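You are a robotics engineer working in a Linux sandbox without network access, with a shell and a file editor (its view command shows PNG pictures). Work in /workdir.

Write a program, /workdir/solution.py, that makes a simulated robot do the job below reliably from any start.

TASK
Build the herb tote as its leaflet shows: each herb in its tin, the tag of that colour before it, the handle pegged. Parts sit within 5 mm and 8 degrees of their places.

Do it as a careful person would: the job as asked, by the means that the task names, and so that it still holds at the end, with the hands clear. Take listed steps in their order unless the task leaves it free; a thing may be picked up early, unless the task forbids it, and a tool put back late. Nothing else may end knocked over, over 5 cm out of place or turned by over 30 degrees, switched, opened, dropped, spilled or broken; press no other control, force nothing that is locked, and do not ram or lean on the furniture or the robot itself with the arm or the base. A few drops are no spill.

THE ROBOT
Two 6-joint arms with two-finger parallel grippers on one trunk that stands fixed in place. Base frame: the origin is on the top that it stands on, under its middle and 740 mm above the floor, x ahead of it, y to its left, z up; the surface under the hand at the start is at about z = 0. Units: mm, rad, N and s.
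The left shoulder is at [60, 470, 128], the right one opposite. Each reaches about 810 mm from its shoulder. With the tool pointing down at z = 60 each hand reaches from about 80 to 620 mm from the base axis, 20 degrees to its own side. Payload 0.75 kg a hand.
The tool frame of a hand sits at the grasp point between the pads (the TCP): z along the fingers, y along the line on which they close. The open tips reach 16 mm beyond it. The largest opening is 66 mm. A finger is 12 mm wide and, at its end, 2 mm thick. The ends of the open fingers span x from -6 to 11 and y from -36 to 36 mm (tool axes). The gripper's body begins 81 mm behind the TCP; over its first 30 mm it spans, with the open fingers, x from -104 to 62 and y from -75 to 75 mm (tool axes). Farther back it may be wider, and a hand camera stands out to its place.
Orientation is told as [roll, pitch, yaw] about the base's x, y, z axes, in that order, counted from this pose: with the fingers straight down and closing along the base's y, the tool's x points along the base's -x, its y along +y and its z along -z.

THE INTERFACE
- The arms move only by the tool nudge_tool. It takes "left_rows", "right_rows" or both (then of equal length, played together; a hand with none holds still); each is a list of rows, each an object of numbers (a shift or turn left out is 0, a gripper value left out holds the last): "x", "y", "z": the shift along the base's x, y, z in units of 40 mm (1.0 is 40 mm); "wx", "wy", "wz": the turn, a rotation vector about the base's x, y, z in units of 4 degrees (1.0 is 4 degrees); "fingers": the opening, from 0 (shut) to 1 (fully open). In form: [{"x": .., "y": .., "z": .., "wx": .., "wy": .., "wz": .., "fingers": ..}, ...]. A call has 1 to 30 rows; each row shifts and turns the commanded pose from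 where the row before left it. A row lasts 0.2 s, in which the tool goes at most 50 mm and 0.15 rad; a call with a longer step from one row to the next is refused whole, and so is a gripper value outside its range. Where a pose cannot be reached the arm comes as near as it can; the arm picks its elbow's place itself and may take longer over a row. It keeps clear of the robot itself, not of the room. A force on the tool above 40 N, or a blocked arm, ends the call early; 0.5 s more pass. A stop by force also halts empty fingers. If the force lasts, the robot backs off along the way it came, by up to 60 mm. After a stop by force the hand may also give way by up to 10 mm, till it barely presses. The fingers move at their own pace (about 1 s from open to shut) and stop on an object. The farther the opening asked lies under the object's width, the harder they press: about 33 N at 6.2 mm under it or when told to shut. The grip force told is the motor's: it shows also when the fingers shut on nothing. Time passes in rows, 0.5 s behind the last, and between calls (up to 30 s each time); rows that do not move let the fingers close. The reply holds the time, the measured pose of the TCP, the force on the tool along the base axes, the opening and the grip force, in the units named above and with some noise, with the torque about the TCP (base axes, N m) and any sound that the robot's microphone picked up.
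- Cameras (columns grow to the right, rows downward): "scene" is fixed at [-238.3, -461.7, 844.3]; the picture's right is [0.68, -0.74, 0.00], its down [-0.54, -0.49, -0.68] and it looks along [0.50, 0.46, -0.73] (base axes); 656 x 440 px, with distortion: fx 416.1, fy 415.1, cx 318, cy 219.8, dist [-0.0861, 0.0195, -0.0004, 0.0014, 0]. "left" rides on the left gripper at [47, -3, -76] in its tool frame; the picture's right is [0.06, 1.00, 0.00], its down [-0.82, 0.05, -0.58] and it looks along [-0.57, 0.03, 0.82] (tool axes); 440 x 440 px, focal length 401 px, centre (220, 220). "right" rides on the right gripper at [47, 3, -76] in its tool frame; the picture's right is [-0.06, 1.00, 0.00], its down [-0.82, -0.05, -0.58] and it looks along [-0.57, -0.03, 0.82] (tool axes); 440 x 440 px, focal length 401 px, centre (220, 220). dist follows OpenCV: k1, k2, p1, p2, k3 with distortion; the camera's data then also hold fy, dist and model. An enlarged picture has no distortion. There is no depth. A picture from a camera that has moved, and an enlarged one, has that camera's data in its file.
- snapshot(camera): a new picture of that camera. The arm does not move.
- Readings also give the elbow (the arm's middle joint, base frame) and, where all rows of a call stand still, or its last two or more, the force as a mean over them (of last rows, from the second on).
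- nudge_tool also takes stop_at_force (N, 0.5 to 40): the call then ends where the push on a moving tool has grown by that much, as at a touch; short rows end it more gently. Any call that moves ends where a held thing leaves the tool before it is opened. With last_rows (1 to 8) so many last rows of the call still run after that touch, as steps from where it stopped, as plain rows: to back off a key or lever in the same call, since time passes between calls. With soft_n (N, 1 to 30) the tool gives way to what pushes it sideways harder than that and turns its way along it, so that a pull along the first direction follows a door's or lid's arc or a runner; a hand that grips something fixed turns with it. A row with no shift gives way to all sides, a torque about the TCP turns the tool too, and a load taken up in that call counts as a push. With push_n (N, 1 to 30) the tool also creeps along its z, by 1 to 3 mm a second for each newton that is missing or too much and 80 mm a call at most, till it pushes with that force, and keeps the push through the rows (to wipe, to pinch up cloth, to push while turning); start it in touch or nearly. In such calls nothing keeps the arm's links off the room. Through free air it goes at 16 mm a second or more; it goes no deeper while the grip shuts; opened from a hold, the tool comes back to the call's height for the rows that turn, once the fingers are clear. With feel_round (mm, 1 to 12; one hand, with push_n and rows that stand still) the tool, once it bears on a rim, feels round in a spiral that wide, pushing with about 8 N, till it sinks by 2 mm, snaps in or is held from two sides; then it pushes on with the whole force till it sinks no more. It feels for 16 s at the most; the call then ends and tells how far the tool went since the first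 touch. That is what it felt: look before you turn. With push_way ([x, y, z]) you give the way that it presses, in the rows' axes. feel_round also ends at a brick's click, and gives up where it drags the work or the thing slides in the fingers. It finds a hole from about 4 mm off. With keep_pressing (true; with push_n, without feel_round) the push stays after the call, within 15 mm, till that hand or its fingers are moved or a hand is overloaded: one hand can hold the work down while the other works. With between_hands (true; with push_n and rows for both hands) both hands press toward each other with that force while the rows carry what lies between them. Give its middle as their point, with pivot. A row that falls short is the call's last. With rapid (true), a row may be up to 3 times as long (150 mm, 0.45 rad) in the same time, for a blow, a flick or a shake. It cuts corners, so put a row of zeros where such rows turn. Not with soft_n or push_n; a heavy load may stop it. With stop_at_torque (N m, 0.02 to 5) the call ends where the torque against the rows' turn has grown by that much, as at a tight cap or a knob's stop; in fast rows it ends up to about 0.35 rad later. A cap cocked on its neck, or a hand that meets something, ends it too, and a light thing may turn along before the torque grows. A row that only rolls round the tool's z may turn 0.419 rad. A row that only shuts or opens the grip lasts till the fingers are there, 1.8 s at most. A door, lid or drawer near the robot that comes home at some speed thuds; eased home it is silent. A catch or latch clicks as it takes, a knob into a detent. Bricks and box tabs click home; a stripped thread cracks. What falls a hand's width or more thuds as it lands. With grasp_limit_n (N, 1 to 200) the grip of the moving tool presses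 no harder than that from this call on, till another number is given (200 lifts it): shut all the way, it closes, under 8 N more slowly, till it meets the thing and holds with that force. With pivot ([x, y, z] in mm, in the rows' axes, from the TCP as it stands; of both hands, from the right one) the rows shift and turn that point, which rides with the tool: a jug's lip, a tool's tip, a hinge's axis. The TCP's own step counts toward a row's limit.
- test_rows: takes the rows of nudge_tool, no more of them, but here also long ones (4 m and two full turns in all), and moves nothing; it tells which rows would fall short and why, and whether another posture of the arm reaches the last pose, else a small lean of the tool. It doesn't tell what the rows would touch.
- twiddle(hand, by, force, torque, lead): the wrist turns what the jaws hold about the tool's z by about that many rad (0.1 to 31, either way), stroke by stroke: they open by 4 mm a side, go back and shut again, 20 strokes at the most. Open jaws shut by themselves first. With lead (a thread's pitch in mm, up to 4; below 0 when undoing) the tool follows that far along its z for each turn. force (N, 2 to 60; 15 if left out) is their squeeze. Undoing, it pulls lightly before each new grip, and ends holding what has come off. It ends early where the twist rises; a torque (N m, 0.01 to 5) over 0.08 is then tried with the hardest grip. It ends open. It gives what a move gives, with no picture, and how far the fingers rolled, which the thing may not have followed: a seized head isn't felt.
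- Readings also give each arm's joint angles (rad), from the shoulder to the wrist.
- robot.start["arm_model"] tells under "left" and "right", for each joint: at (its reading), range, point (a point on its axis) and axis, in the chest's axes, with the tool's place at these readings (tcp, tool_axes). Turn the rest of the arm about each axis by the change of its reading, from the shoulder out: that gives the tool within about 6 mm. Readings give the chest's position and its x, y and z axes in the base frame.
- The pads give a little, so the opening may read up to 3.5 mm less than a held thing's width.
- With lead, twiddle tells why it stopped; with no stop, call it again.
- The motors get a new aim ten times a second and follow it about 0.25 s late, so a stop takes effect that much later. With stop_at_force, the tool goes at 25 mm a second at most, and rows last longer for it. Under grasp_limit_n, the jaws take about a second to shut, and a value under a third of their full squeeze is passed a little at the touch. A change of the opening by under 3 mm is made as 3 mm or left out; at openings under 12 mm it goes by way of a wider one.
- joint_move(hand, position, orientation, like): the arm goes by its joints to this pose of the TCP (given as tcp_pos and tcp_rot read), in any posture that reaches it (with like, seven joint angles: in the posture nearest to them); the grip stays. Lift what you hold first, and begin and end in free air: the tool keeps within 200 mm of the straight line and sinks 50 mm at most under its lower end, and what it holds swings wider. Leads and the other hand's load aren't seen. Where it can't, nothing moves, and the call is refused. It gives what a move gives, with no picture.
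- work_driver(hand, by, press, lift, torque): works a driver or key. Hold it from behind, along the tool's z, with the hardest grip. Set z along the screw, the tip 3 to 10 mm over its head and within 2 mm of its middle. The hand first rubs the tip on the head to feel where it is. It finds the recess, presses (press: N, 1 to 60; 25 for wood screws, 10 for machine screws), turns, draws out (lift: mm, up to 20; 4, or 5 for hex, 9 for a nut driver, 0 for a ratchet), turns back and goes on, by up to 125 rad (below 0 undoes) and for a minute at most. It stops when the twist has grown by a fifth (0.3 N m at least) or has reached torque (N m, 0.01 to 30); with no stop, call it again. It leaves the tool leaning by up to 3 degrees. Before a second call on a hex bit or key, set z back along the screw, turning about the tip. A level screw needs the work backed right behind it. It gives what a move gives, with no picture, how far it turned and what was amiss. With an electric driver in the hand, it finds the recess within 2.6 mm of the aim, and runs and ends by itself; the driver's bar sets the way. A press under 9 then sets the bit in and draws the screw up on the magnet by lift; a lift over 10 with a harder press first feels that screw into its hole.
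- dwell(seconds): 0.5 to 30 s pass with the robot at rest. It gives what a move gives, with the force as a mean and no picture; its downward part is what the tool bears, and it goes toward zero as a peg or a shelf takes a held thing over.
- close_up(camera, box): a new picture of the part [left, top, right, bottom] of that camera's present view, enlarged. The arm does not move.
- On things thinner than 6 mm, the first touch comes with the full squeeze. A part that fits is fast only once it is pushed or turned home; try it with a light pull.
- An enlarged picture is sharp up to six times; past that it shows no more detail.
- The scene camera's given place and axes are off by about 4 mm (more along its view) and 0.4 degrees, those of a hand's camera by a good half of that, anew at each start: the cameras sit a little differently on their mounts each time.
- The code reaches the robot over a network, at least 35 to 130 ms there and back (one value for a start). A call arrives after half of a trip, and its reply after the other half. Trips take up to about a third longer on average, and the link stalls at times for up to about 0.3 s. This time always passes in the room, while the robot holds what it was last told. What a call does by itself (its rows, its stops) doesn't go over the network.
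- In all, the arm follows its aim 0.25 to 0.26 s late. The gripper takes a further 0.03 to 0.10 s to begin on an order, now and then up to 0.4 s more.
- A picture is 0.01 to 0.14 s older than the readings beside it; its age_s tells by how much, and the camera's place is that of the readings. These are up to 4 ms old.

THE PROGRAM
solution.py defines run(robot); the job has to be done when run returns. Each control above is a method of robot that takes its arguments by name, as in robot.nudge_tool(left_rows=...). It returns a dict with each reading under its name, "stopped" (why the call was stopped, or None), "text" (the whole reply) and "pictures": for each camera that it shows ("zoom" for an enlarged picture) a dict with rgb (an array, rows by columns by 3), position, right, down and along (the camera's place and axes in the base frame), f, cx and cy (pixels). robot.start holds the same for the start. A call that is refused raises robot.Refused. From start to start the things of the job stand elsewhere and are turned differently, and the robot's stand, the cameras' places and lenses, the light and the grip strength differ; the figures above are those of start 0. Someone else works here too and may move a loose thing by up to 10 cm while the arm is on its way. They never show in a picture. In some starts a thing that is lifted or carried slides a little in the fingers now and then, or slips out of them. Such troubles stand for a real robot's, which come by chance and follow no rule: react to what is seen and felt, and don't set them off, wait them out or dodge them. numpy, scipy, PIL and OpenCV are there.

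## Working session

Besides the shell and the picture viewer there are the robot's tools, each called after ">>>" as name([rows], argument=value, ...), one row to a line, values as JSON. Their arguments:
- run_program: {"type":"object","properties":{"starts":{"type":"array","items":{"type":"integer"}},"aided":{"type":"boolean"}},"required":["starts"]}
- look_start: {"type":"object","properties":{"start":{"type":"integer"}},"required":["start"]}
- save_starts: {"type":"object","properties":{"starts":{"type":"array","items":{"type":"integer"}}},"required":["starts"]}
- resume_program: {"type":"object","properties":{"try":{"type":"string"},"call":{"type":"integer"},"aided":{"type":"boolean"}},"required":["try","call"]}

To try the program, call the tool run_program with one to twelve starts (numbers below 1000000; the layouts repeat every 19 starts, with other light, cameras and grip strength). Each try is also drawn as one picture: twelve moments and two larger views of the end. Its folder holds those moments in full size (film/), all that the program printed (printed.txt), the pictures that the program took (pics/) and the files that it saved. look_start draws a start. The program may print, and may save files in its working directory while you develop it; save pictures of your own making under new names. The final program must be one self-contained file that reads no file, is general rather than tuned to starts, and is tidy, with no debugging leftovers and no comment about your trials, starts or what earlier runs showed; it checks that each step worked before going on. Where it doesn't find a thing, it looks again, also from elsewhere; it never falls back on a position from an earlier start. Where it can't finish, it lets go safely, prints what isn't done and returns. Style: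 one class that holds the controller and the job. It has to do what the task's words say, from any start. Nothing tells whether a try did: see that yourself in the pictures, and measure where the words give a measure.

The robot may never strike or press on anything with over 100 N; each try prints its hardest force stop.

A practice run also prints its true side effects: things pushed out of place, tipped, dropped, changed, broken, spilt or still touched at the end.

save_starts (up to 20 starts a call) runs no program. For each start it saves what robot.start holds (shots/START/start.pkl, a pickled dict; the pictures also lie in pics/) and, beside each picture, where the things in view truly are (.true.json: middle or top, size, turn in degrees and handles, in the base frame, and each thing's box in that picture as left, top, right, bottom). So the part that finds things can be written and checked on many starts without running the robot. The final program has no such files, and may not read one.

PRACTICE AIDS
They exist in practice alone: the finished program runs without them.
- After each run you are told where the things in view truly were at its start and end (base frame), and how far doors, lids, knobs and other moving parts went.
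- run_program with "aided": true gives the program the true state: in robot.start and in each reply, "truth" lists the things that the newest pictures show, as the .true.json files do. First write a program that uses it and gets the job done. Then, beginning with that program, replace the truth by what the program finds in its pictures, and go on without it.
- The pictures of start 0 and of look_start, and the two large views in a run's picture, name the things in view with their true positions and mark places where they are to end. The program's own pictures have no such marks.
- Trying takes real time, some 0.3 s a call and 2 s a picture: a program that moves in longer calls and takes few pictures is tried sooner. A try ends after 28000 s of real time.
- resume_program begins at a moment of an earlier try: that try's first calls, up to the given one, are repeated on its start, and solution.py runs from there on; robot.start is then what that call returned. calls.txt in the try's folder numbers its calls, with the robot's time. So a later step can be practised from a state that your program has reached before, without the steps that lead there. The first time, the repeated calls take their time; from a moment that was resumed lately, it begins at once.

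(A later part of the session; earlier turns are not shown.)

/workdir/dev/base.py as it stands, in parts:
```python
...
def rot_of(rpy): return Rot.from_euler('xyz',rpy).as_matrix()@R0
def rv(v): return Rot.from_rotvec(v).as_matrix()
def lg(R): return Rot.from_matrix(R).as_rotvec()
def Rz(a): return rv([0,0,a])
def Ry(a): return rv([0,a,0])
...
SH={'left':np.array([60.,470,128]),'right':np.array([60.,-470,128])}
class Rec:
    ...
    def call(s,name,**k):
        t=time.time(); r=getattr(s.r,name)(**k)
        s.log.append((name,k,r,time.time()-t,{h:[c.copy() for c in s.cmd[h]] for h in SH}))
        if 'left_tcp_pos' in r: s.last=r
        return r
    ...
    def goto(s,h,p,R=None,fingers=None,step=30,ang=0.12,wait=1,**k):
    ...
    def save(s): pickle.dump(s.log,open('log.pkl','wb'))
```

```bash
cd /workdir; cat >> dev/base.py <<'E'
SGN={'left':np.array([-1,1,1,-1,1,-1.]),'right':np.ones(6)}
LO=np.array([-3.054,-1.815,0.035,-3.054,-1.8326,-3.054]);HI=np.array([3.054,1.2217,3.1067,3.054,2.199,3.054])
L1=np.hypot(59.55,300);A1=np.arctan2(59.55,300);L2=300.;L3=199.8
def qread(r,h): return np.array(r[h+'_joint angles'])[[0,1,3,4,5,6]]*SGN[h]
def fk(h,q):
    A=Rz(q[0])@Ry(q[1]); e=SH[h]+A@[59.55,0,300]; B=A@Ry(q[2]); w=e+B@[0,0,L2]
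    R=B@Rz(q[3])@Ry(q[4])@Rz(q[5]); return w+R[:,2]*L3,R
def ik(h,p,R,like=None):
    w=p-R[:,2]*L3-SH[h]; q0=np.arctan2(w[1],w[0]); r=np.hypot(w[0],w[1]); d=np.linalg.norm(w)
    c=(d*d-L1*L1-L2*L2)/(2*L1*L2)
    if abs(c)>1: return None
    e=np.arccos(c); a=np.arctan2(r,w[2])-np.arctan2(L2*np.sin(e),L1+L2*np.cos(e))
    q1=a-A1; q2=e+A1
    M=(Rz(q0)@Ry(q1+q2)).T@R
    q4=np.arccos(np.clip(M[2,2],-1,1)); q3=np.arctan2(M[1,2],M[0,2]); q5=np.arctan2(M[2,1],-M[2,0])
    q=np.array([q0,q1,q2,q3,q4,q5])
    if like is not None:
        wr=lambda x:(x+np.pi)%(2*np.pi)-np.pi
        qq=np.array([q0,q1,q2,wr(q3+np.pi),-q4,wr(q5+np.pi)])
        if np.abs(qq-like).sum()<np.abs(q-like).sum(): q=qq
    return q
E
cat > dev/an1.py <<'E'
import sys; sys.path.insert(0,'dev')
from base import *
np.set_printoptions(suppress=True,linewidth=200,precision=2)
L=pickle.load(open('runs/004_start5/log.pkl','rb'));h='right'
pq=None
for i,e in enumerate(L[1:]):
    r=e[2]
    if 'left_tcp_pos' not in r: continue
    q=qread(r,h); p,R=fk(h,q); pm=np.array(r[h+'_tcp_pos']);Rm=rot_of(r[h+'_tcp_rot'])
    qm=ik(h,pm,Rm); qc=ik(h,*e[4][h])
    if pq is None: pq=qc
    if i<32 or 77<i<100: print(i,(pm-p),'dq',(qc-pq)*1e3,'err',(qm-qc)*1e3, '' if i<78 else qc)
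    if i in (89,): print(r['text'])
    pq=qc
E
python3 dev/an1.py
```

```text
0 [ 0.17 -0.27 -0.08] dq [0. 0. 0. 0. 0. 0.] err [ 0.   -0.03 -0.3   0.    0.33 -0.  ] 
1 [ 0.17 -0.27 -0.08] dq [0. 0. 0. 0. 0. 0.] err [ 0.   -0.03 -0.3   0.    0.33 -0.  ] 
2 [ 0.17 -0.17  0.02] dq [0. 0. 0. 0. 0. 0.] err [ 0.3  -0.06 -0.6   0.    0.66  0.29] 
3 [ 0.2  -0.08  0.38] dq [  -1.22   11.54 -338.41    2.06  312.88    3.61] err [ 1.8  -1.23  5.18 -2.06  0.05 -0.68] 
4 [ 0.24  0.1  -0.07] dq [ 869.94  290.45 -307.65    0.     17.19  869.94] err [ 2.61  4.35 -3.15 -6.66  6.44 -1.05] 
5 [ 0.21 -0.08  0.49] dq [0. 0. 0. 0. 0. 0.] err [ 3.13  4.45 -4.32 -8.24  6.22 -0.92] 
6 [ 0.05 -0.17  0.01] dq [-1.82  2.64 -3.8   0.    1.16 -1.82] err [ 5.11  2.23 -1.46 -8.24  5.59  1.06] 
7 [ 0.21 -0.51 -0.4 ] dq [-1.82  2.65 -3.83  0.    1.18 -1.82] err [ 6.11  1.53  2.29 -8.24  2.52  2.07] 
8 [ 0.23 -0.09  0.15] dq [-1.81  2.66 -3.85  0.    1.19 -1.81] err [ 6.52  4.   -4.39 -8.25  6.74  4.44] 
9 [-0.22  0.03  0.06] dq [-1.81  2.68 -3.88  0.    1.2  -1.81] err [ 7.34  4.19 -3.98 -8.25  6.14  5.25] 
10 [ 0.16 -0.07  0.38] dq [-1.8   2.69 -3.91  0.    1.22 -1.8 ] err [ 6.3   4.08 -2.11 -8.27  4.35  4.22] 
11 [ 0.32 -0.4   0.16] dq [-1.79  2.7  -3.93  0.    1.23 -1.79] err [ 6.3   4.17 -2.6  -8.29  4.74  4.2 ] 
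12 [ 0.07 -0.5   0.12] dq [-1.79  2.72 -3.96  0.    1.24 -1.79] err [ 6.4   2.24 -1.17 -8.3   5.22  4.28] 
13 [ 0.37 -0.46  0.09] dq [-1.78  2.73 -3.99  0.    1.26 -1.78] err [ 5.7   2.4  -0.38 -8.31  4.26  4.57] 
14 [-0.17  0.19  0.19] dq [ 1.78 -2.73  3.99  0.   -1.26  1.78] err [ 3.89  5.83 -5.73 -8.31  6.18  2.76] 
15 [-0.07  0.09  0.09] dq [ 1.79 -2.72  3.96  0.   -1.24  1.79] err [ 1.77  8.4  -9.12 -8.32  7.01  0.64] 
16 [-0.07  0.09  0.09] dq [ 1.79 -2.7   3.93  0.   -1.23  1.79] err [ -0.02  11.1  -13.05  -8.32   8.24  -1.15] 
17 [-0.17  0.09 -0.01] dq [ 1.8  -2.69  3.91  0.   -1.22  1.8 ] err [ -1.65  13.41 -16.06  -8.31   8.93  -2.77] 
18 [-0.01  0.11  0.03] dq [ 1.81 -2.68  3.88  0.   -1.2   1.81] err [  0.18  15.64 -14.46  -8.06   7.94  -1.87] 
19 [-0.15  0.08 -0.07] dq [ 1.81 -2.66  3.85  0.   -1.19  1.81] err [  2.16  19.03 -19.01  -9.36  10.65  -0.22] 
20 [ 0.36 -0.08  0.41] dq [ 1.82 -2.65  3.83  0.   -1.18  1.82] err [  1.19  21.41 -22.09  -9.35  11.37  -1.18] 
21 [0.19 0.01 0.16] dq [ 1.82 -2.64  3.8   0.   -1.16  1.82] err [ -0.72  24.3  -21.42  -8.2   12.67  -2.81] 
22 [ 0.14  0.32 -0.16] dq [ 1.83 -2.62  3.77  0.   -1.15  1.83] err [ -0.68  24.77 -16.87  -8.7    9.84  -2.87] 
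23 [-0.29  0.4  -0.26] dq [ 1.83 -2.61  3.75  0.   -1.14  1.83] err [  1.37  26.42 -18.86  -8.63  10.22  -0.8 ] 
24 [-0.19 -0.26 -0.22] dq [ 1.84 -2.6   3.72  0.   -1.13  1.84] err [ -0.2   28.81 -17.42  -7.43  11.26  -2.11] 
25 [-0.01 -0.07 -0.24] dq [ 1.85 -2.58  3.7   0.   -1.11  1.85] err [ -0.12  29.46 -17.62  -7.39  10.82  -2.  ] 
26 [0.06 0.03 0.44] dq [-1.85  2.58 -3.7   0.    1.11 -1.85] err [  1.76  26.4  -13.57  -7.38   9.83  -0.13] 
27 [0.06 0.03 0.54] dq [-1.84  2.6  -3.72  0.    1.13 -1.84] err [  3.6   23.9  -10.33  -7.39   9.09   1.71] 
28 [-0.11 -0.17  0.06] dq [-1.83  2.61 -3.75  0.    1.14 -1.83] err [ 6.15 20.34 -5.56 -8.96  6.6   3.91] 
29 [-0.25 -0.13  0.46] dq [-1.83  2.62 -3.77  0.    1.15 -1.83] err [ 6.3  17.86 -3.36 -8.95  6.89  6.05] 
30 [-0.2  -0.13  0.4 ] dq [ 1.54  3.12 -4.5   0.    1.38  1.54] err [ 5.1  15.59 -2.86 -9.88  6.62  4.63] 
31 [-0.32  0.09  0.58] dq [ 1.53  3.14 -4.53  0.    1.4   1.53] err [ 3.69 12.39 -5.86 -8.97  7.06  3.44] 
78 [ 0.14  0.27 -0.23] dq [-586.45 -591.3   833.6     0.06 -378.58 -767.53] err [  0.23  10.33 -10.31  -1.97   6.72   4.64] [ 0.28 -0.36  1.92  0.    1.44  0.1 ]
79 [-0.15  0.15  0.52] dq [ 668.68  500.13 -679.51 -330.07  467.54  742.34] err [ 5.15 -0.02  7.14 -8.55 -0.61 -7.82] [ 0.95  0.14  1.24 -0.33  1.91  0.84]
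80 [-0.16  0.32  0.35] dq [-876.92 -356.2   328.25  127.64 -233.69 -642.93] err [ 5.37  7.33  4.   -4.86  1.71  2.22] [ 0.08 -0.21  1.57 -0.2   1.68  0.2 ]
81 [0.28 0.09 0.36] dq [ 307.64 -361.99  555.82  485.59 -339.31  -27.57] err [  6.94   5.27 -18.31 -14.91  10.27  15.43] [ 0.38 -0.57  2.12  0.28  1.34  0.17]
82 [ 0.01 -0.05  0.11] dq [ 230.83  392.97 -674.22 -552.8   551.01  246.35] err [ 5.94  0.63 -3.21 -1.17  0.14 -0.79] [ 0.61 -0.18  1.45 -0.27  1.89  0.42]
83 [-0.12 -0.02  0.46] dq [-283.22    9.04  267.81  413.64 -271.99 -263.11] err [  3.99  -7.55 -12.88  -5.17   6.15  12.57] [ 0.33 -0.17  1.72  0.14  1.62  0.16]
84 [0.1  0.22 0.36] dq [ 521.46   57.34 -261.58   41.51 -254.68  -75.66] err [-3.64 -5.55  8.91  1.14  0.15  5.68] [ 0.85 -0.11  1.46  0.19  1.36  0.08]
85 [-0.18 -0.14  0.04] dq [-402.16   74.82   66.84 -284.11  643.02 -648.84] err [ -5.49   0.6  -21.11  15.35   8.44   3.51] [ 0.45 -0.04  1.52 -0.1   2.   -0.57]
86 [-0.13  0.07  0.66] dq [ 735.04  182.99 -376.42  -83.5    98.66 1348.48] err [ 7.08 -4.77  6.78 -8.85  0.31 -7.48] [ 1.18  0.14  1.15 -0.18  2.1   0.78]
87 [ 0.08  0.09 -0.26] dq [-1141.68  -842.89   897.22   288.57  -629.73  -397.27] err [ 15.86  -5.7   -7.67 -13.1    1.56  16.09] [ 0.04 -0.7   2.04  0.11  1.47  0.38]
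88 [-0.35  0.    0.14] dq [ 253.31  338.58 -135.3  -194.07  242.15   34.49] err [  5.21 -17.56  12.17  -0.56  -2.06   6.3 ] [ 0.3  -0.36  1.91 -0.09  1.71  0.42]
89 [ 0.15  0.05 -0.14] dq [  924.37   819.6  -1019.65  -242.77   543.84   301.09] err [-16.5  -83.58 134.66  14.82 -68.91  26.21] [ 1.22  0.46  0.89 -0.33  2.26  0.72]
time: 97.0
left_tcp_pos: [361.4, 411.0, 275.1]
left_tcp_rot: [0.004, 0.01, 0.0]
left_contact_force: [-0.2, 0.3, 0.5]
left_wrist_torque: [-0.01, 0.02, -0.01]
left_gripper_width: 66.0
left_finger_force: 0.1
left_joint angles: [0.194, -0.157, 0.0, 1.588, -0.002, 1.721, 0.194]
left_elbow: [72.1, 468.1, 434.0]
right_tcp_pos: [240.9, -139.6, 264.4]
right_tcp_rot: [-0.524, 0.089, 0.309]
right_contact_force: [-3.0, -8.1, -3.2]
right_wrist_torque: [0.15, 0.03, 0.06]
right_gripper_width: 66.0
right_finger_force: 0.0
right_joint angles: [1.204, 0.375, 0.0, 1.023, -0.314, 2.19, 0.747]
right_elbow: [118.9, -315.9, 385.0]
right hand out of reach, approached as far as the arm can: row 11 (row 11: joint 5 at its end (1 is at the shoulder); short by 16.0 mm and 0.035 rad)
right joints allow a turn about the tool's z of: [2.269, -3.665]
chest position: [-0.0, -0.1, 128.0]
chest axes: [[1.0, 0.0, 0.0], [0.0, 1.0, 0.0], [0.0, 0.0, 1.0]]
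90 [-0.25 -0.26 -0.27] dq [-439.73 -224.39  272.51  806.21 -464.48  829.99] err [-23.7  -26.13  64.1  -20.78 -19.13 -12.8 ] [0.78 0.23 1.16 0.48 1.79 1.55]
91 [ 0.22 -0.38  0.16] dq [ -602.59  -323.81   335.12     8.51  -195.4  -1000.51] err [-54.33   2.16  20.82  17.89   3.19 -24.4 ] [ 0.18 -0.09  1.5   0.48  1.6   0.55]
92 [0.14 0.09 0.22] dq [ 575.42  104.96 -174.78 -275.27  266.17 -390.3 ] err [-52.07 -40.7   59.91  24.82 -12.69 -11.34] [0.75 0.02 1.32 0.21 1.86 0.16]
93 [ 0.37 -0.03  0.43] dq [  23.6   149.79   80.77  -67.56 -672.3   964.54] err [-30.77 -49.39  73.28  16.69 -40.8  -15.52] [0.78 0.17 1.4  0.14 1.19 1.12]
94 [-0.02  0.25  0.09] dq [ 508.66  133.26 -501.63 -506.53  892.    713.11] err [ -0.02 -74.85 126.36 -16.21 -59.12  20.84] [ 1.29  0.3   0.9  -0.36  2.08  1.84]Traceback (most recent call last):
  File "/workdir/dev/an1.py", line 12, in <module>
    if i<32 or 77<i<100: print(i,(pm-p),'dq',(qc-pq)*1e3,'err',(qm-qc)*1e3, '' if i<78 else qc)
                                              ~~^~~
TypeError: unsupported operand type(s) for -: 'NoneType' and 'float'
```

```bash
cd /workdir; cat >> dev/base.py <<'E'
def frames(h,q):
    A0=Rz(q[0]);A=A0@Ry(q[1]); e=SH[h]+A@[59.55,0,300]; B=A@Ry(q[2]); w=e+B@[0,0,L2]
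    C=B@Rz(q[3]);D=C@Ry(q[4]);R=D@Rz(q[5]); p=w+R[:,2]*L3
    return p,R,[SH[h],SH[h],e,w,w,w],[np.array([0,0,1.]),A[:,1],A[:,1],B[:,2],C[:,1],R[:,2]]
def jac(h,q):
    p,R,P,A=frames(h,q)
    return np.array([np.r_[np.cross(a,p-o)/1000,a] for o,a in zip(P,A)]).T
def tau(r,h):
    return -jac(h,qread(r,h)).T@np.r_[r[h+'_contact_force'],r[h+'_wrist_torque']]
E
cat > dev/plot.py <<'E'
import cv2,numpy as np
def plots(series,out,cols=3,w=500,h=330):
    ims=[]
    for name,sets in series:
        im=np.full((h,w,3),255,np.uint8)
        X=np.concatenate([s[0] for s in sets]);Y=np.concatenate([s[1] for s in sets])
        x0,x1,y0,y1=X.min(),X.max()+1e-9,Y.min(),Y.max()+1e-9
        f=lambda x,y:(int(50+(x-x0)/(x1-x0)*(w-60)),int(h-25-(y-y0)/(y1-y0)*(h-50)))
        if y0<0<y1: cv2.line(im,f(x0,0),f(x1,0),(200,200,200))
        if x0<0<x1: cv2.line(im,f(0,y0),f(0,y1),(200,200,200))
        for s,c in zip(sets,[(200,0,0),(0,0,220),(0,150,0),(0,0,0),(200,0,200),(0,150,200)]):
            pts=[f(x,y) for x,y in zip(s[0],s[1])]
            for p in pts: cv2.circle(im,p,2,c,-1)
            if len(s)>2: cv2.polylines(im,[np.array(pts)],False,c,1)
        T=lambda t,p:cv2.putText(im,t,p,0,0.4,(0,0,0),1)
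        T(name,(200,14));T('%.3g'%y1,(2,28));T('%.3g'%y0,(2,h-25));T('%.3g'%x0,(50,h-8));T('%.3g'%x1,(w-50,h-8))
        ims.append(im)
    while len(ims)%cols: ims.append(ims[0]*0)
    cv2.imwrite(out,np.vstack([np.hstack(ims[i:i+cols]) for i in range(0,len(ims),cols)]))
E
cat > dev/an1.py <<'E'
import sys; sys.path.insert(0,'dev')
from base import *
from plot import plots
np.set_printoptions(suppress=True,linewidth=200,precision=2)
L=pickle.load(open('runs/004_start5/log.pkl','rb'));h='right'
E=[];T=[]
for i,e in enumerate(L[5:90]):
    r=e[2]
    qm=ik(h,np.array(r[h+'_tcp_pos']),rot_of(r[h+'_tcp_rot'])); qc=ik(h,*e[4][h])
    E.append((qc-qm)*1e3);T.append(tau(r,h))
E=np.array(E);T=np.array(T)
plots([(f'j{j}',[(E[:74,j],T[:74,j],1),(E[74:,j],T[74:,j])]) for j in range(6)],'view/a.png')
E
python3 dev/an1.py
```

```text
(no output)
```

View /workdir/view/a.png

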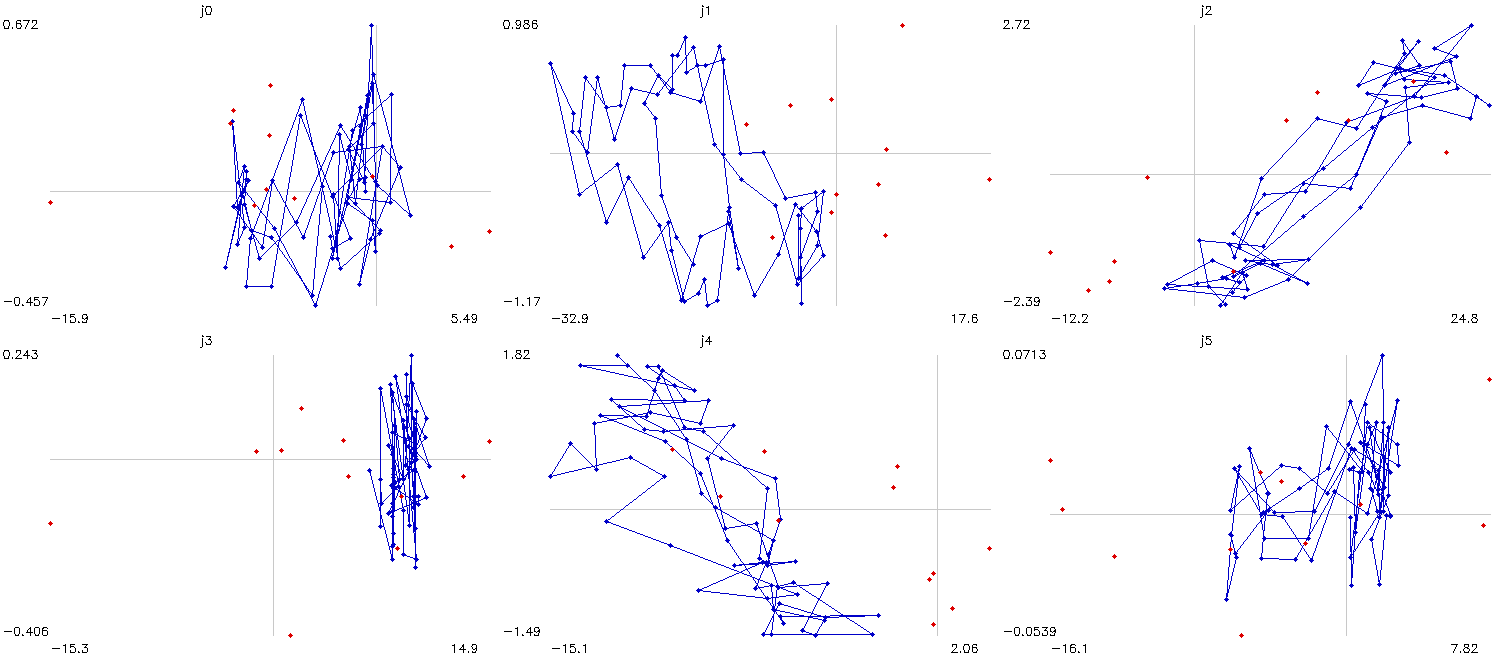

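```bash
cd /workdir; cat > dev/an1.py <<'E'
import sys; sys.path.insert(0,'dev')
from base import *
from plot import plots
np.set_printoptions(suppress=True,linewidth=200,precision=2)
L=pickle.load(open('runs/004_start5/log.pkl','rb'));h='right'
E=[];T=[];W=[];Q=[];C=[]
for i,e in enumerate(L[5:79]):
    r=e[2]
    qm=ik(h,np.array(r[h+'_tcp_pos']),rot_of(r[h+'_tcp_rot'])); qc=ik(h,*e[4][h])
    E.append((qc-qm)*1e3);W.append(np.r_[r[h+'_contact_force'],r[h+'_wrist_torque']]);Q.append(qm);C.append(qc)
E=np.array(E);W=np.array(W);Q=np.array(Q);C=np.array(C)
n=np.arange(len(E))
plots([(f'j{j}',[(n,(Q[:,j]-Q[0,j])*1e3,1),(n,(C[:,j]-Q[0,j])*1e3,1)]) for j in range(6)]+[('F',[(n,W[:,j],1) for j in range(3)]),('T',[(n,W[:,j],1) for j in range(3,6)]),('E',[(n,E[:,j],1) for j in (0,1,2,4)])],'view/a.png',w=620,h=380)
print(np.linalg.inv(jac(h,Q[0]).T))
E
python3 dev/an1.py
```

```text
[[-1.82  2.63 -3.8  -0.02  1.16 -1.84]
 [ 1.53  3.13 -4.52  0.01  1.4   1.52]
 [-0.    1.04 -4.93 -0.01  3.9  -0.03]
 [-0.31 -0.62  0.89  0.66 -1.04 -0.14]
 [-0.36  0.53 -0.76  0.79  0.88 -0.18]
 [ 0.   -0.01  0.01 -0.01 -0.01 -1.  ]]
```

View /workdir/view/a.png

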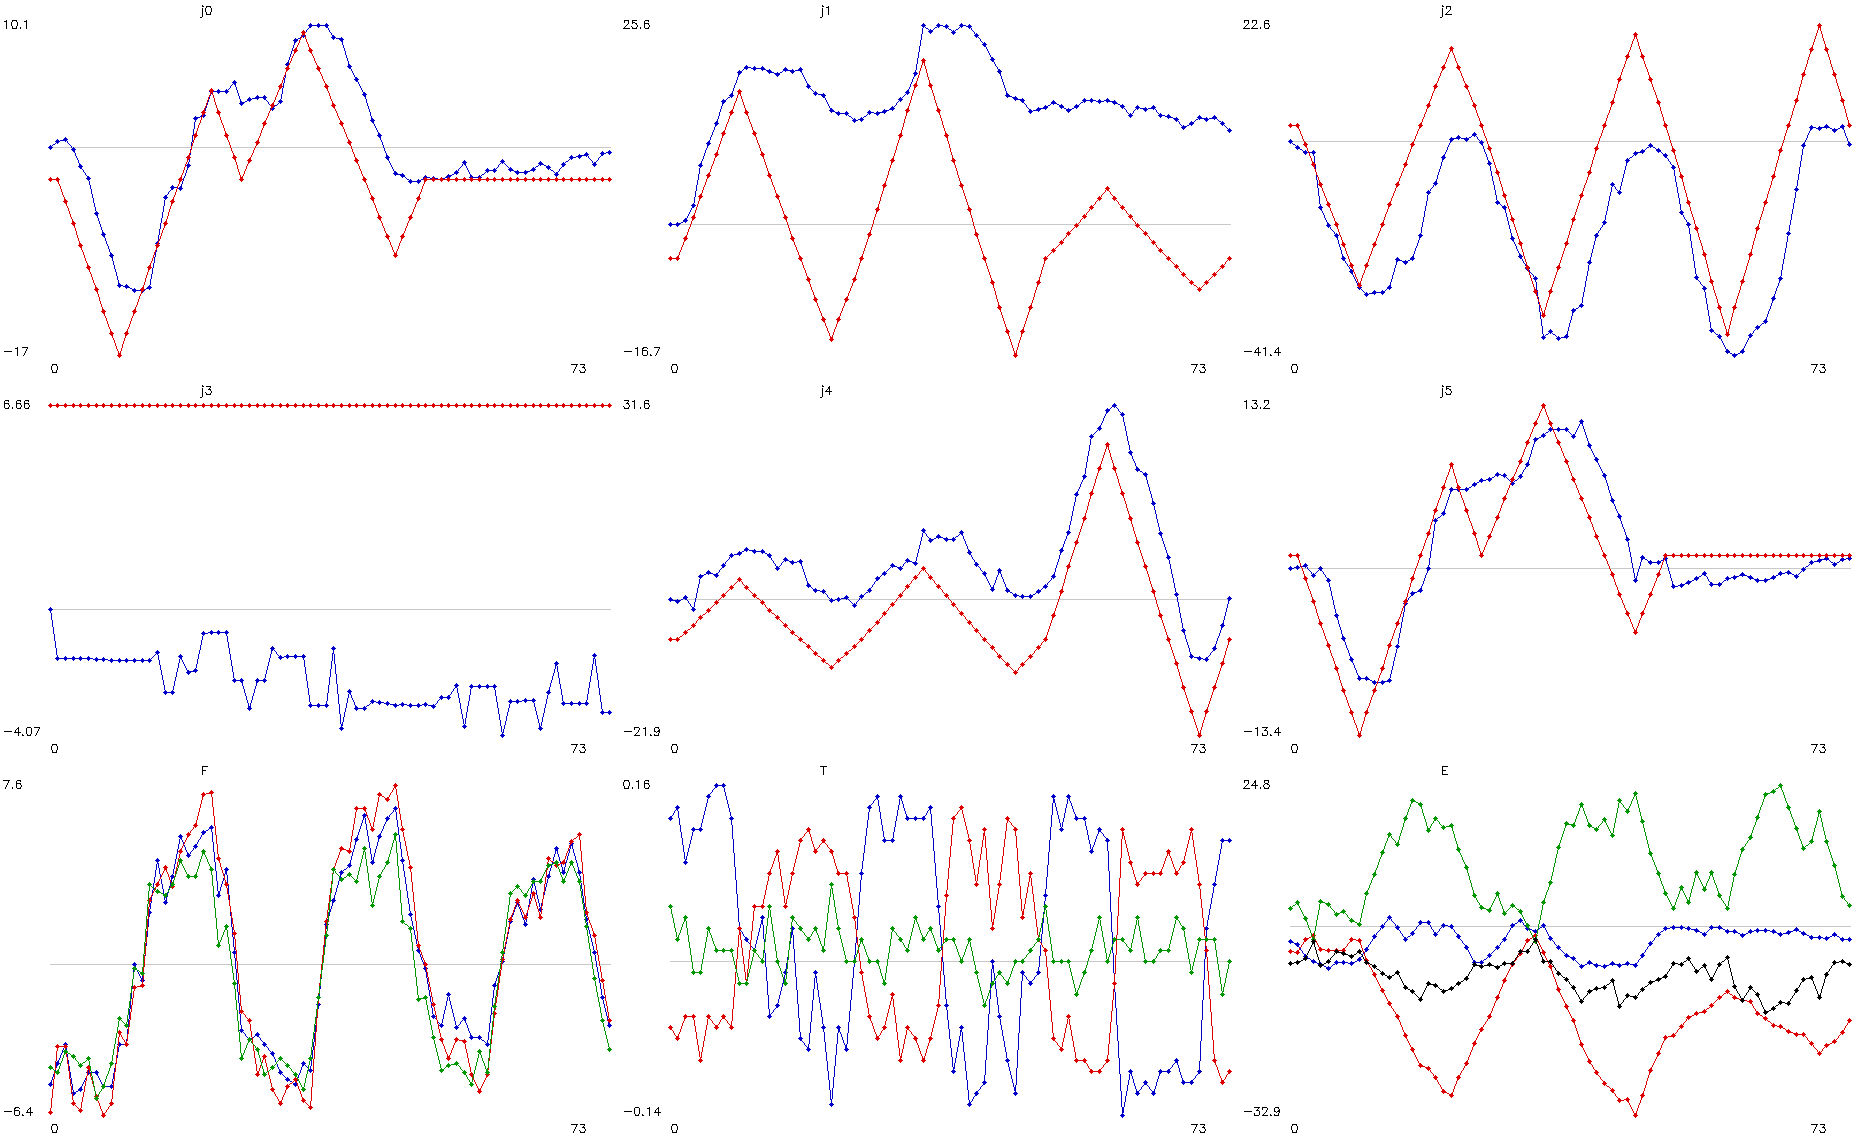

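```bash
cd /workdir; cat >> dev/base.py <<'E'
import cv2, json
class Cam:
    def __init__(s,d,rgb=None):
        s.p=np.array(d['position'],float); R=np.array([d['right'],d['down'],d['along']],float).T
        u,_,vt=np.linalg.svd(R); s.R=u@vt
        s.f=d['f']; s.fy=d.get('fy',s.f); s.c=np.array([d['cx'],d['cy']]); s.dist=np.array(d.get('dist',np.zeros(5)),float)
        s.rgb=d.get('rgb',rgb)
    @property
    def K(s): return np.array([[s.f,0,s.c[0]],[0,s.fy,s.c[1]],[0,0,1]])
    def proj(s,X):
        Y=(np.asarray(X,float)-s.p)@s.R; x=Y[...,0]/Y[...,2]; y=Y[...,1]/Y[...,2]
        k1,k2,p1,p2,k3=s.dist; r2=x*x+y*y; g=1+k1*r2+k2*r2*r2
        return np.stack([(x*g+2*p1*x*y+p2*(r2+2*x*x))*s.f+s.c[0],(y*g+p1*(r2+2*y*y)+2*p2*x*y)*s.fy+s.c[1]],-1)
    def ray(s,uv):
        uv=np.asarray(uv,float); n=cv2.undistortPoints(uv.reshape(-1,1,2),s.K,s.dist).reshape(uv.shape)
        d=np.concatenate([n,np.ones(n.shape[:-1]+(1,))],-1)@s.R.T
        return d/np.linalg.norm(d,axis=-1,keepdims=True)
    def onz(s,uv,z=0):
        d=s.ray(uv); return s.p+d*((z-s.p[2])/d[...,2])[...,None]
def load(f): return Cam(json.load(open(f+'.json')),cv2.imread(f+'.png')[...,::-1].copy())
def wr(x): return (x+np.pi)%(2*np.pi)-np.pi
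def jmove(s,h,q,fingers=None,wait=1,step=35,ang=.12):
    q0=ik(h,*s.cmd[h],like=qread(s.last,h))
    n=1
    while True:
        P=[fk(h,q0+(q-q0)*k/n) for k in range(n+1)]
        if all(np.linalg.norm(b[0]-a[0])<step and np.linalg.norm(lg(b[1]@a[1].T))<ang for a,b in zip(P,P[1:])): break
        n+=1
    rows=[]
    for a,b in zip(P,P[1:]):
        d=(b[0]-a[0])/40; w=np.degrees(lg(b[1]@a[1].T))/4
        rows.append(dict(x=d[0],y=d[1],z=d[2],wx=w[0],wy=w[1],wz=w[2]))
        if fingers is not None: rows[-1]['fingers']=fingers
    rows+=[dict(x=0)]*wait; s.cmd[h]=list(P[-1])
    for i in range(0,len(rows),30):
        r=s.call('nudge_tool',**{h+'_rows':rows[i:i+30]})
        if r['stopped'] or 'reach' in r['text']: print('!!',r['stopped'],[l for l in r['text'].split('\n') if 'reach' in l])
    return r
def camtool(h):
    g=1 if h=='left' else -1
    R=np.array([[.06*g,1,0],[-.82,.05*g,-.58],[-.57,.03*g,.82]]).T
    u,_,vt=np.linalg.svd(R); return np.array([47,-3*g,-76.]),u@vt
def lookat(h,eye,at,roll=0):
    eye=np.array(eye,float); a=np.array(at,float)-eye; a/=np.linalg.norm(a)
    o=eye-SH[h]; o[2]=0; o/=np.linalg.norm(o)
    d=o*0.7+np.array([0,0,.7]); d-=a*(d@a); d/=np.linalg.norm(d); d=rv(a*roll)@d
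    Rc=np.array([np.cross(d,a),d,a]).T; t,Rt=camtool(h); R=Rc@Rt.T
    return eye-R@t,R
def okq(q,m=.06): return q is not None and np.all(q>LO+m) and np.all(q<HI-m) and q[2]>.45 and q[4]>.25
E
python3 - <<'E'
import sys; sys.path.insert(0,'dev')
from base import *
np.set_printoptions(suppress=True,linewidth=200,precision=1)
c=load('runs/003_start5/pics/004_zoom'); print('leaf BL',c.onz([192/1.4,(910-622)/1.4]))
c=load('runs/003_start5/pics/009_zoom'); print('leaf BR',c.onz([(1385-918)/1.4,(822-622)/1.4]),'base far',c.onz([(1588-918)/1.4,(690-622)/1.4]))
c=load('runs/003_start5/pics/002_zoom'); r=c.ray([325/1.4,23/1.4]); print([c.p+r*t for t in (1250,1280,1310,1340)])
c=load('runs/003_start5/pics/003_zoom'); r=c.ray([(1643-918)/1.4,220/1.4]); print([c.p+r*t for t in (1100,1130,1160,1190)])
for i in (0,5,7,10):
    c=load(f'shots/{i}/pics/000_scene'); print(i,c.proj([[0,0,0],[0,0,100],[0,0,300],[0,0,500]]).tolist())
E
```

```text
leaf BL [539.5 319.2   0. ]
leaf BR [ 563.2 -101.7    0. ] base far [ 715.2 -108.     0. ]
[array([584.1, 220. , 314.9]), array([604.9, 239. , 304.6]), array([625.7, 258. , 294.4]), array([646.5, 277. , 284.1])]
[array([ 617.4, -131.2,  291. ]), array([ 642. , -119.2,  278.7]), array([ 666.6, -107.2,  266.3]), array([691.2, -95.2, 254. ])]
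0 [[240.72045346438927, 315.38442941150925], [234.1491219275374, 291.3714880994158], [217.28762363611855, 228.58950303812466], [192.97309614647452, 134.87688604587888]]
5 [[217.06991400071155, 357.24097922487726], [210.02431008095766, 318.23030573417776], [193.07702410261535, 221.2852152831646], [171.32454536200527, 89.53102596333895]]
7 [[489.5936404548645, 294.2010248999313], [502.3816160307252, 264.28376595434906], [533.8802746095256, 188.8322392803278], [576.1890886413585, 83.47322858587094]]
10 [[444.61973202904016, 319.82809930228956], [452.55943247893754, 282.8970763388214], [471.121247066338, 193.23245230685495], [493.8301683312841, 76.37822210011481]]
```

View /workdir/view/scenes1.png

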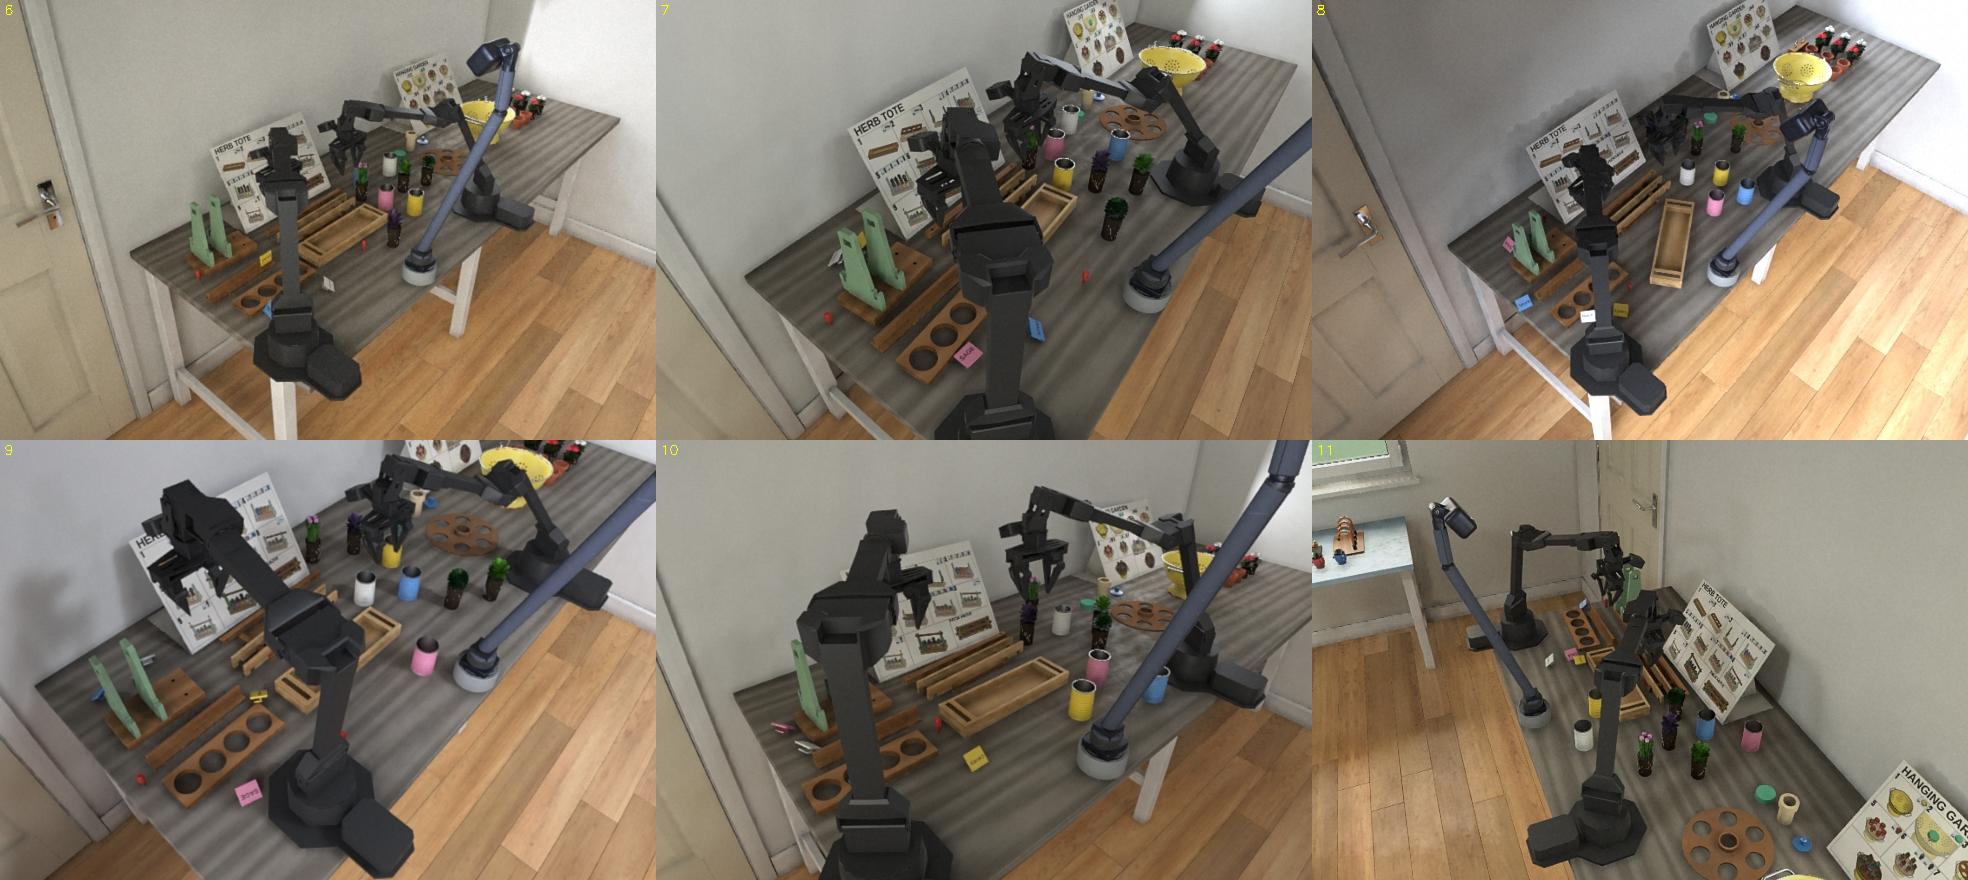

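View /workdir/view/scenes2.png

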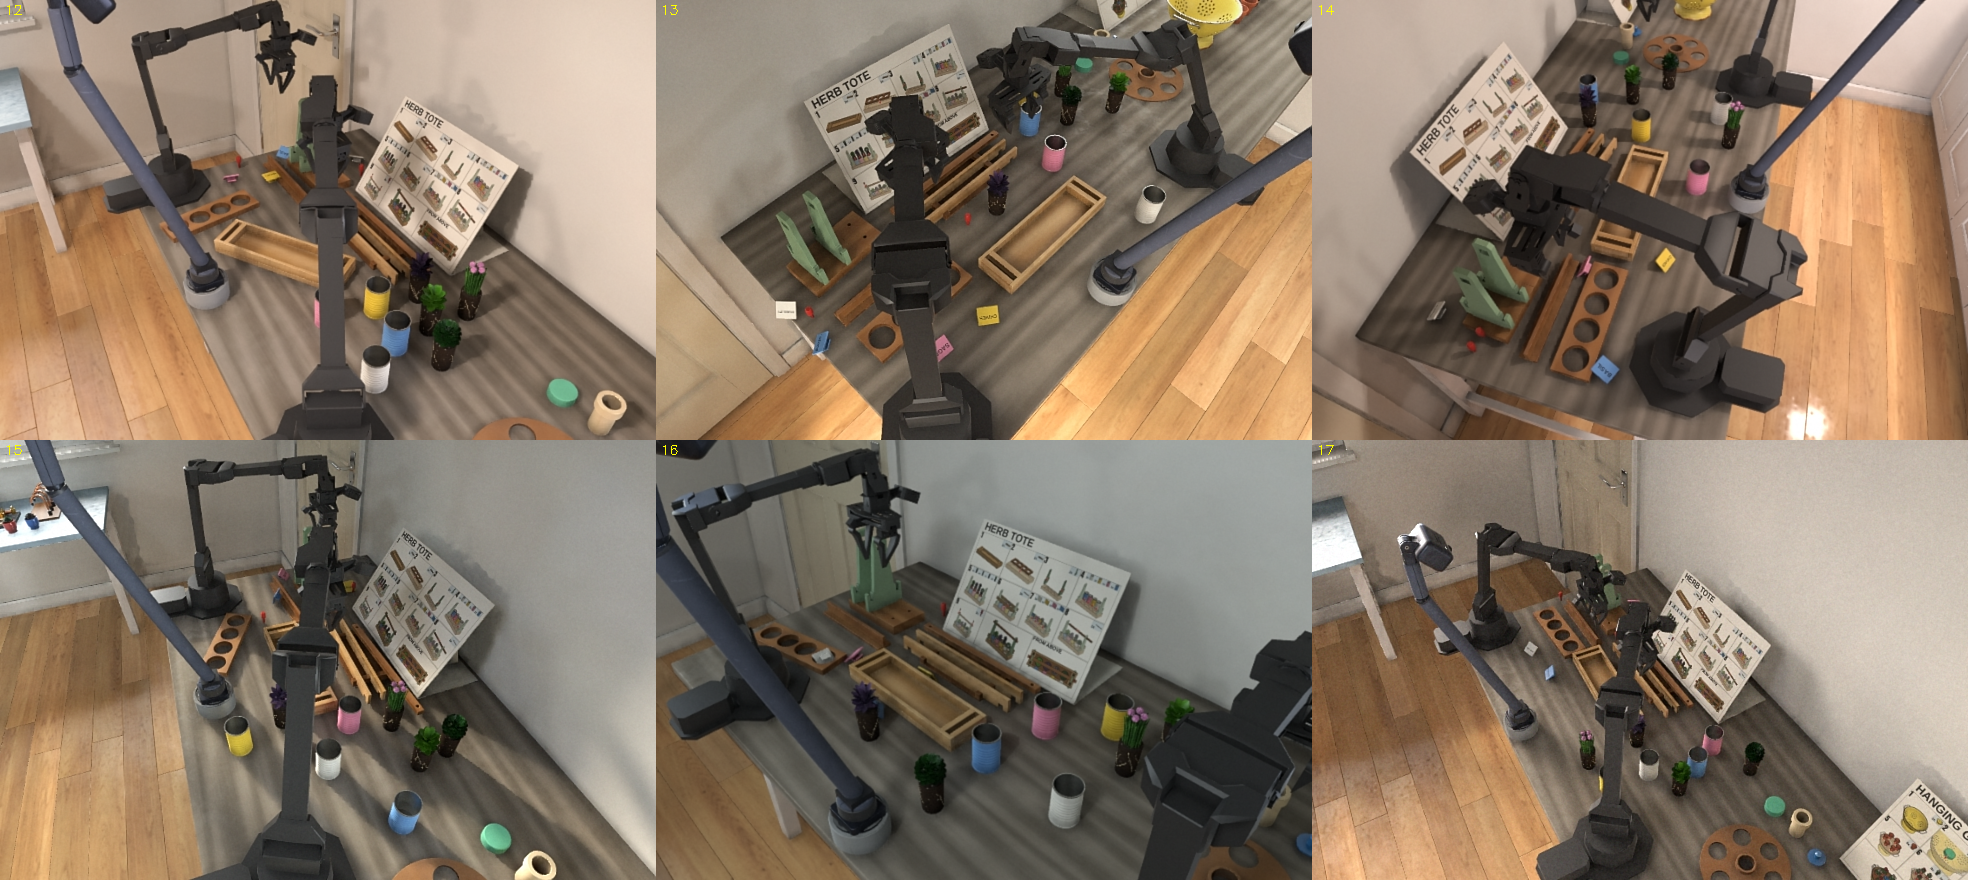

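```bash
cd /workdir; cat > solution.py <<'E'
import sys; sys.path.insert(0,'/workdir/dev')
from base import *
def clear(h,q):
    p,R=fk(h,q)
    pts=np.array([[0,40,16],[0,-40,16],[-104,30,-81],[-104,-30,-81],[62,0,-76],[0,75,-81],[0,-75,-81]])@R.T+p
    for x,y,z in pts:
        if z<(260 if (y>360 and x>380) else 175): return False
        if x>490+z*.36 and -140<y<360 and z<330: return False
        if x>640 or x<100: return False
    return True
def run(robot):
    s=Rec(robot); rng=np.random.default_rng(1)
    park={'left':np.array([.5,-.5,1.6,0,1.7,0]),'right':np.array([-.3,-.5,1.6,0,1.7,0])}
    for h in SH: s.goto(h,s.cmd[h][0]+[0,0,60]); jmove(s,h,park[h])
    s.call('close_up',camera='scene',box=[310,60,510,260])
    for x in range(4):
        for y in range(5): s.call('close_up',camera='scene',box=[110+x*100,50+y*65,220+x*100,124+y*65])
    for h in SH:
        n=0; qp=park[h]
        while n<45:
            g=1 if h=='left' else -1
            eye=[rng.uniform(150,480),rng.uniform(-50,550) if g>0 else rng.uniform(-450,50),rng.uniform(230,480)]
            p,R=lookat(h,eye,np.array([590,110,130])+rng.normal(0,30,3),rng.uniform(-1.3,1.3)+(np.pi if rng.random()<.3 else 0))
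            q=ik(h,p,R)
            if not okq(q,.15) or not all(clear(h,qp+(q-qp)*t) for t in np.linspace(0,1,15)): continue
            jmove(s,h,q); s.call('snapshot',camera=h); qp=q; n+=1
        while True:
            p,R=lookat(h,[rng.uniform(300,400),g*rng.uniform(0,250),330],[590,110,130]); q=ik(h,p,R)
            if okq(q,.15) and all(clear(h,qp+(q-qp)*t) for t in np.linspace(0,1,15)): break
        jmove(s,h,q)
        ph=np.array([0,5,11,3,8,14])
        for k in range(48):
            tri=np.abs(((k+ph)%20)-10)-5
            jmove(s,h,q+tri*np.array([.004,.008,.007,.005,.005,.005]),wait=0); s.call('snapshot',camera=h)
        jmove(s,h,park[h])
    s.save()
E
```

```text
(no output)
```

>>> run_program(starts=[5,24])

```text
start 5: the program ran to its end; ended at 577 s after 422 calls; force stops 0; side effects: none; picture: runs/005_start5/film.png
truly, at the start (base frame, mm): pine tote floor middle [299.0, 104.0, 18.0], turned -93.0 degrees; four-hole tin holder middle [269.0, 435.0, 8.0], turned -90.0 degrees; green end board middle [469.0, 510.0, 115.0], turned -90.0 degrees; pine slat middle [403.0, 103.0, 22.0], turned -94.0 degrees; pink herb tag middle [319.0, 579.0, 10.0], turned 147.0 degrees; green end board middle [469.0, 445.0, 115.0], turned -90.0 degrees; pine slat middle [443.0, 100.0, 22.0], turned -94.0 degrees; chive plug middle [366.0, -320.0, 74.0], turned -147.0 degrees; basil plug middle [73.0, -60.0, 63.0], turned -94.0 degrees; blue herb tin middle [244.0, -135.0, 40.0], turned -50.0 degrees; tote handle middle [483.0, 97.0, 26.0], turned -94.0 degrees; blue herb tag middle [200.0, 327.0, 8.0], turned -103.0 degrees; red wooden peg middle [429.0, 574.0, 20.0], turned 114.0 degrees; purple sage plug middle [521.0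, -186.0, 66.0], turned -43.0 degrees; red wooden peg middle [493.0, 314.0, 20.0], turned 168.0 degrees; yellow herb tin middle [107.0, -166.0, 40.0], turned -180.0 degrees
truly, at the end (base frame, mm): pine tote floor middle [299.0, 104.0, 18.0], turned -93.0 degrees; four-hole tin holder middle [269.0, 435.0, 8.0], turned -90.0 degrees; green end board middle [469.0, 510.0, 115.0], turned -90.0 degrees; pine slat middle [403.0, 103.0, 22.0], turned -94.0 degrees; pink herb tag middle [319.0, 579.0, 10.0], turned 147.0 degrees; green end board middle [469.0, 445.0, 115.0], turned -90.0 degrees; pine slat middle [443.0, 100.0, 22.0], turned -94.0 degrees; basil plug middle [73.0, -60.0, 63.0], turned -94.0 degrees; blue herb tin middle [244.0, -135.0, 40.0], turned -50.0 degrees; tote handle middle [483.0, 97.0, 26.0], turned -94.0 degrees; blue herb tag middle [200.0, 327.0, 8.0], turned -103.0 degrees; red wooden peg middle [429.0, 574.0, 20.0], turned 114.0 degrees; purple sage plug middle [521.0, -186.0, 66.0], turned -43.0 degrees; red wooden peg middle [493.0, 314.0, 20.0], turned 168.0 degrees; yellow herb tin middle [107.0, -166.0, 40.0], turned -180.0 degrees; pink herb tin middle [266.0, -326.0, 40.0], turned -93.0 degrees

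start 24: the program ran to its end; ended at 564 s after 422 calls; force stops 0; side effects: none; picture: runs/005_start24/film.png
truly, at the start (base frame, mm): pine tote floor middle [299.0, 104.0, 18.0], turned -93.0 degrees; four-hole tin holder middle [269.0, 435.0, 8.0], turned -90.0 degrees; green end board middle [469.0, 510.0, 115.0], turned -90.0 degrees; pine slat middle [403.0, 103.0, 22.0], turned -94.0 degrees; pink herb tag middle [319.0, 579.0, 10.0], turned 147.0 degrees; green end board middle [469.0, 445.0, 115.0], turned -90.0 degrees; pine slat middle [443.0, 100.0, 22.0], turned -94.0 degrees; chive plug middle [366.0, -320.0, 74.0], turned -147.0 degrees; basil plug middle [73.0, -60.0, 63.0], turned -94.0 degrees; blue herb tin middle [244.0, -135.0, 40.0], turned -50.0 degrees; tote handle middle [483.0, 97.0, 26.0], turned -94.0 degrees; blue herb tag middle [200.0, 327.0, 8.0], turned -103.0 degrees; red wooden peg middle [429.0, 574.0, 20.0], turned 114.0 degrees; red wooden peg middle [493.0, 314.0, 20.0], turned 168.0 degrees; yellow herb tin middle [107.0, -166.0, 40.0], turned -180.0 degrees; pink herb tin middle [266.0, -326.0, 40.0], turned -93.0 degrees
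truly, at the end (base frame, mm): pine tote floor middle [299.0, 104.0, 18.0], turned -93.0 degrees; four-hole tin holder middle [269.0, 435.0, 8.0], turned -90.0 degrees; green end board middle [469.0, 510.0, 115.0], turned -90.0 degrees; pine slat middle [403.0, 103.0, 22.0], turned -94.0 degrees; pink herb tag middle [319.0, 579.0, 10.0], turned 147.0 degrees; green end board middle [469.0, 445.0, 115.0], turned -90.0 degrees; pine slat middle [443.0, 100.0, 22.0], turned -94.0 degrees; chive plug middle [366.0, -320.0, 74.0], turned -147.0 degrees; basil plug middle [73.0, -60.0, 63.0], turned -94.0 degrees; tote handle middle [483.0, 97.0, 26.0], turned -94.0 degrees; blue herb tag middle [200.0, 327.0, 8.0], turned -103.0 degrees; red wooden peg middle [429.0, 574.0, 20.0], turned 114.0 degrees; purple sage plug middle [521.0, -186.0, 66.0], turned -43.0 degrees; red wooden peg middle [493.0, 314.0, 20.0], turned 168.0 degrees; yellow herb tin middle [107.0, -166.0, 40.0], turned -180.0 degrees; pink herb tin middle [266.0, -326.0, 40.0], turned -93.0 degrees
```

```bash
cd /workdir; ls -la --time-style=full-iso runs/00[56]*/ | head -30; head runs/00[56]*/printed.txt
```

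```text
runs/005_start24/:
total 127708
drwxr-xr-x 4 agent agent      4096 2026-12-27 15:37:46.925895130 +0000 .
drwxr-xr-x 7 agent agent      4096 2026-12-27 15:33:39.017886069 +0000 ..
-rw-r--r-- 1 agent agent      9095 1970-01-01 00:00:00.000000000 +0000 calls.txt
drwxr-xr-x 2 agent agent      4096 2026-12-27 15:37:46.893895129 +0000 film
-rw-r--r-- 1 agent agent   1336727 1970-01-01 00:00:00.000000000 +0000 film.png
-rw-r--r-- 1 agent agent 129383228 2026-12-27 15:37:33.753894649 +0000 log.pkl
drwxr-xr-x 2 agent agent     20480 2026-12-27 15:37:32.149991083 +0000 pics
-rw-r--r-- 1 agent agent         0 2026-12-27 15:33:39.172491950 +0000 printed.txt
-rw-r--r-- 1 agent agent      1836 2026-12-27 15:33:38.855471989 +0000 solution.py

runs/005_start5/:
total 127904
drwxr-xr-x 4 agent agent      4096 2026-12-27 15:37:53.437895368 +0000 .
drwxr-xr-x 7 agent agent      4096 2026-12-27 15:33:39.017886069 +0000 ..
-rw-r--r-- 1 agent agent      9095 1970-01-01 00:00:00.000000000 +0000 calls.txt
drwxr-xr-x 2 agent agent      4096 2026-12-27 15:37:53.405895367 +0000 film
-rw-r--r-- 1 agent agent   1537337 1970-01-01 00:00:00.000000000 +0000 film.png
-rw-r--r-- 1 agent agent 129382855 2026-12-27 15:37:40.073894880 +0000 log.pkl
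drwxr-xr-x 2 agent agent     20480 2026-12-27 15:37:38.678259014 +0000 pics
-rw-r--r-- 1 agent agent         0 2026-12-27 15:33:39.320827771 +0000 printed.txt
-rw-r--r-- 1 agent agent      1836 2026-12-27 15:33:39.023328619 +0000 solution.py
==> runs/005_start24/printed.txt <==

==> runs/005_start5/printed.txt <==
```

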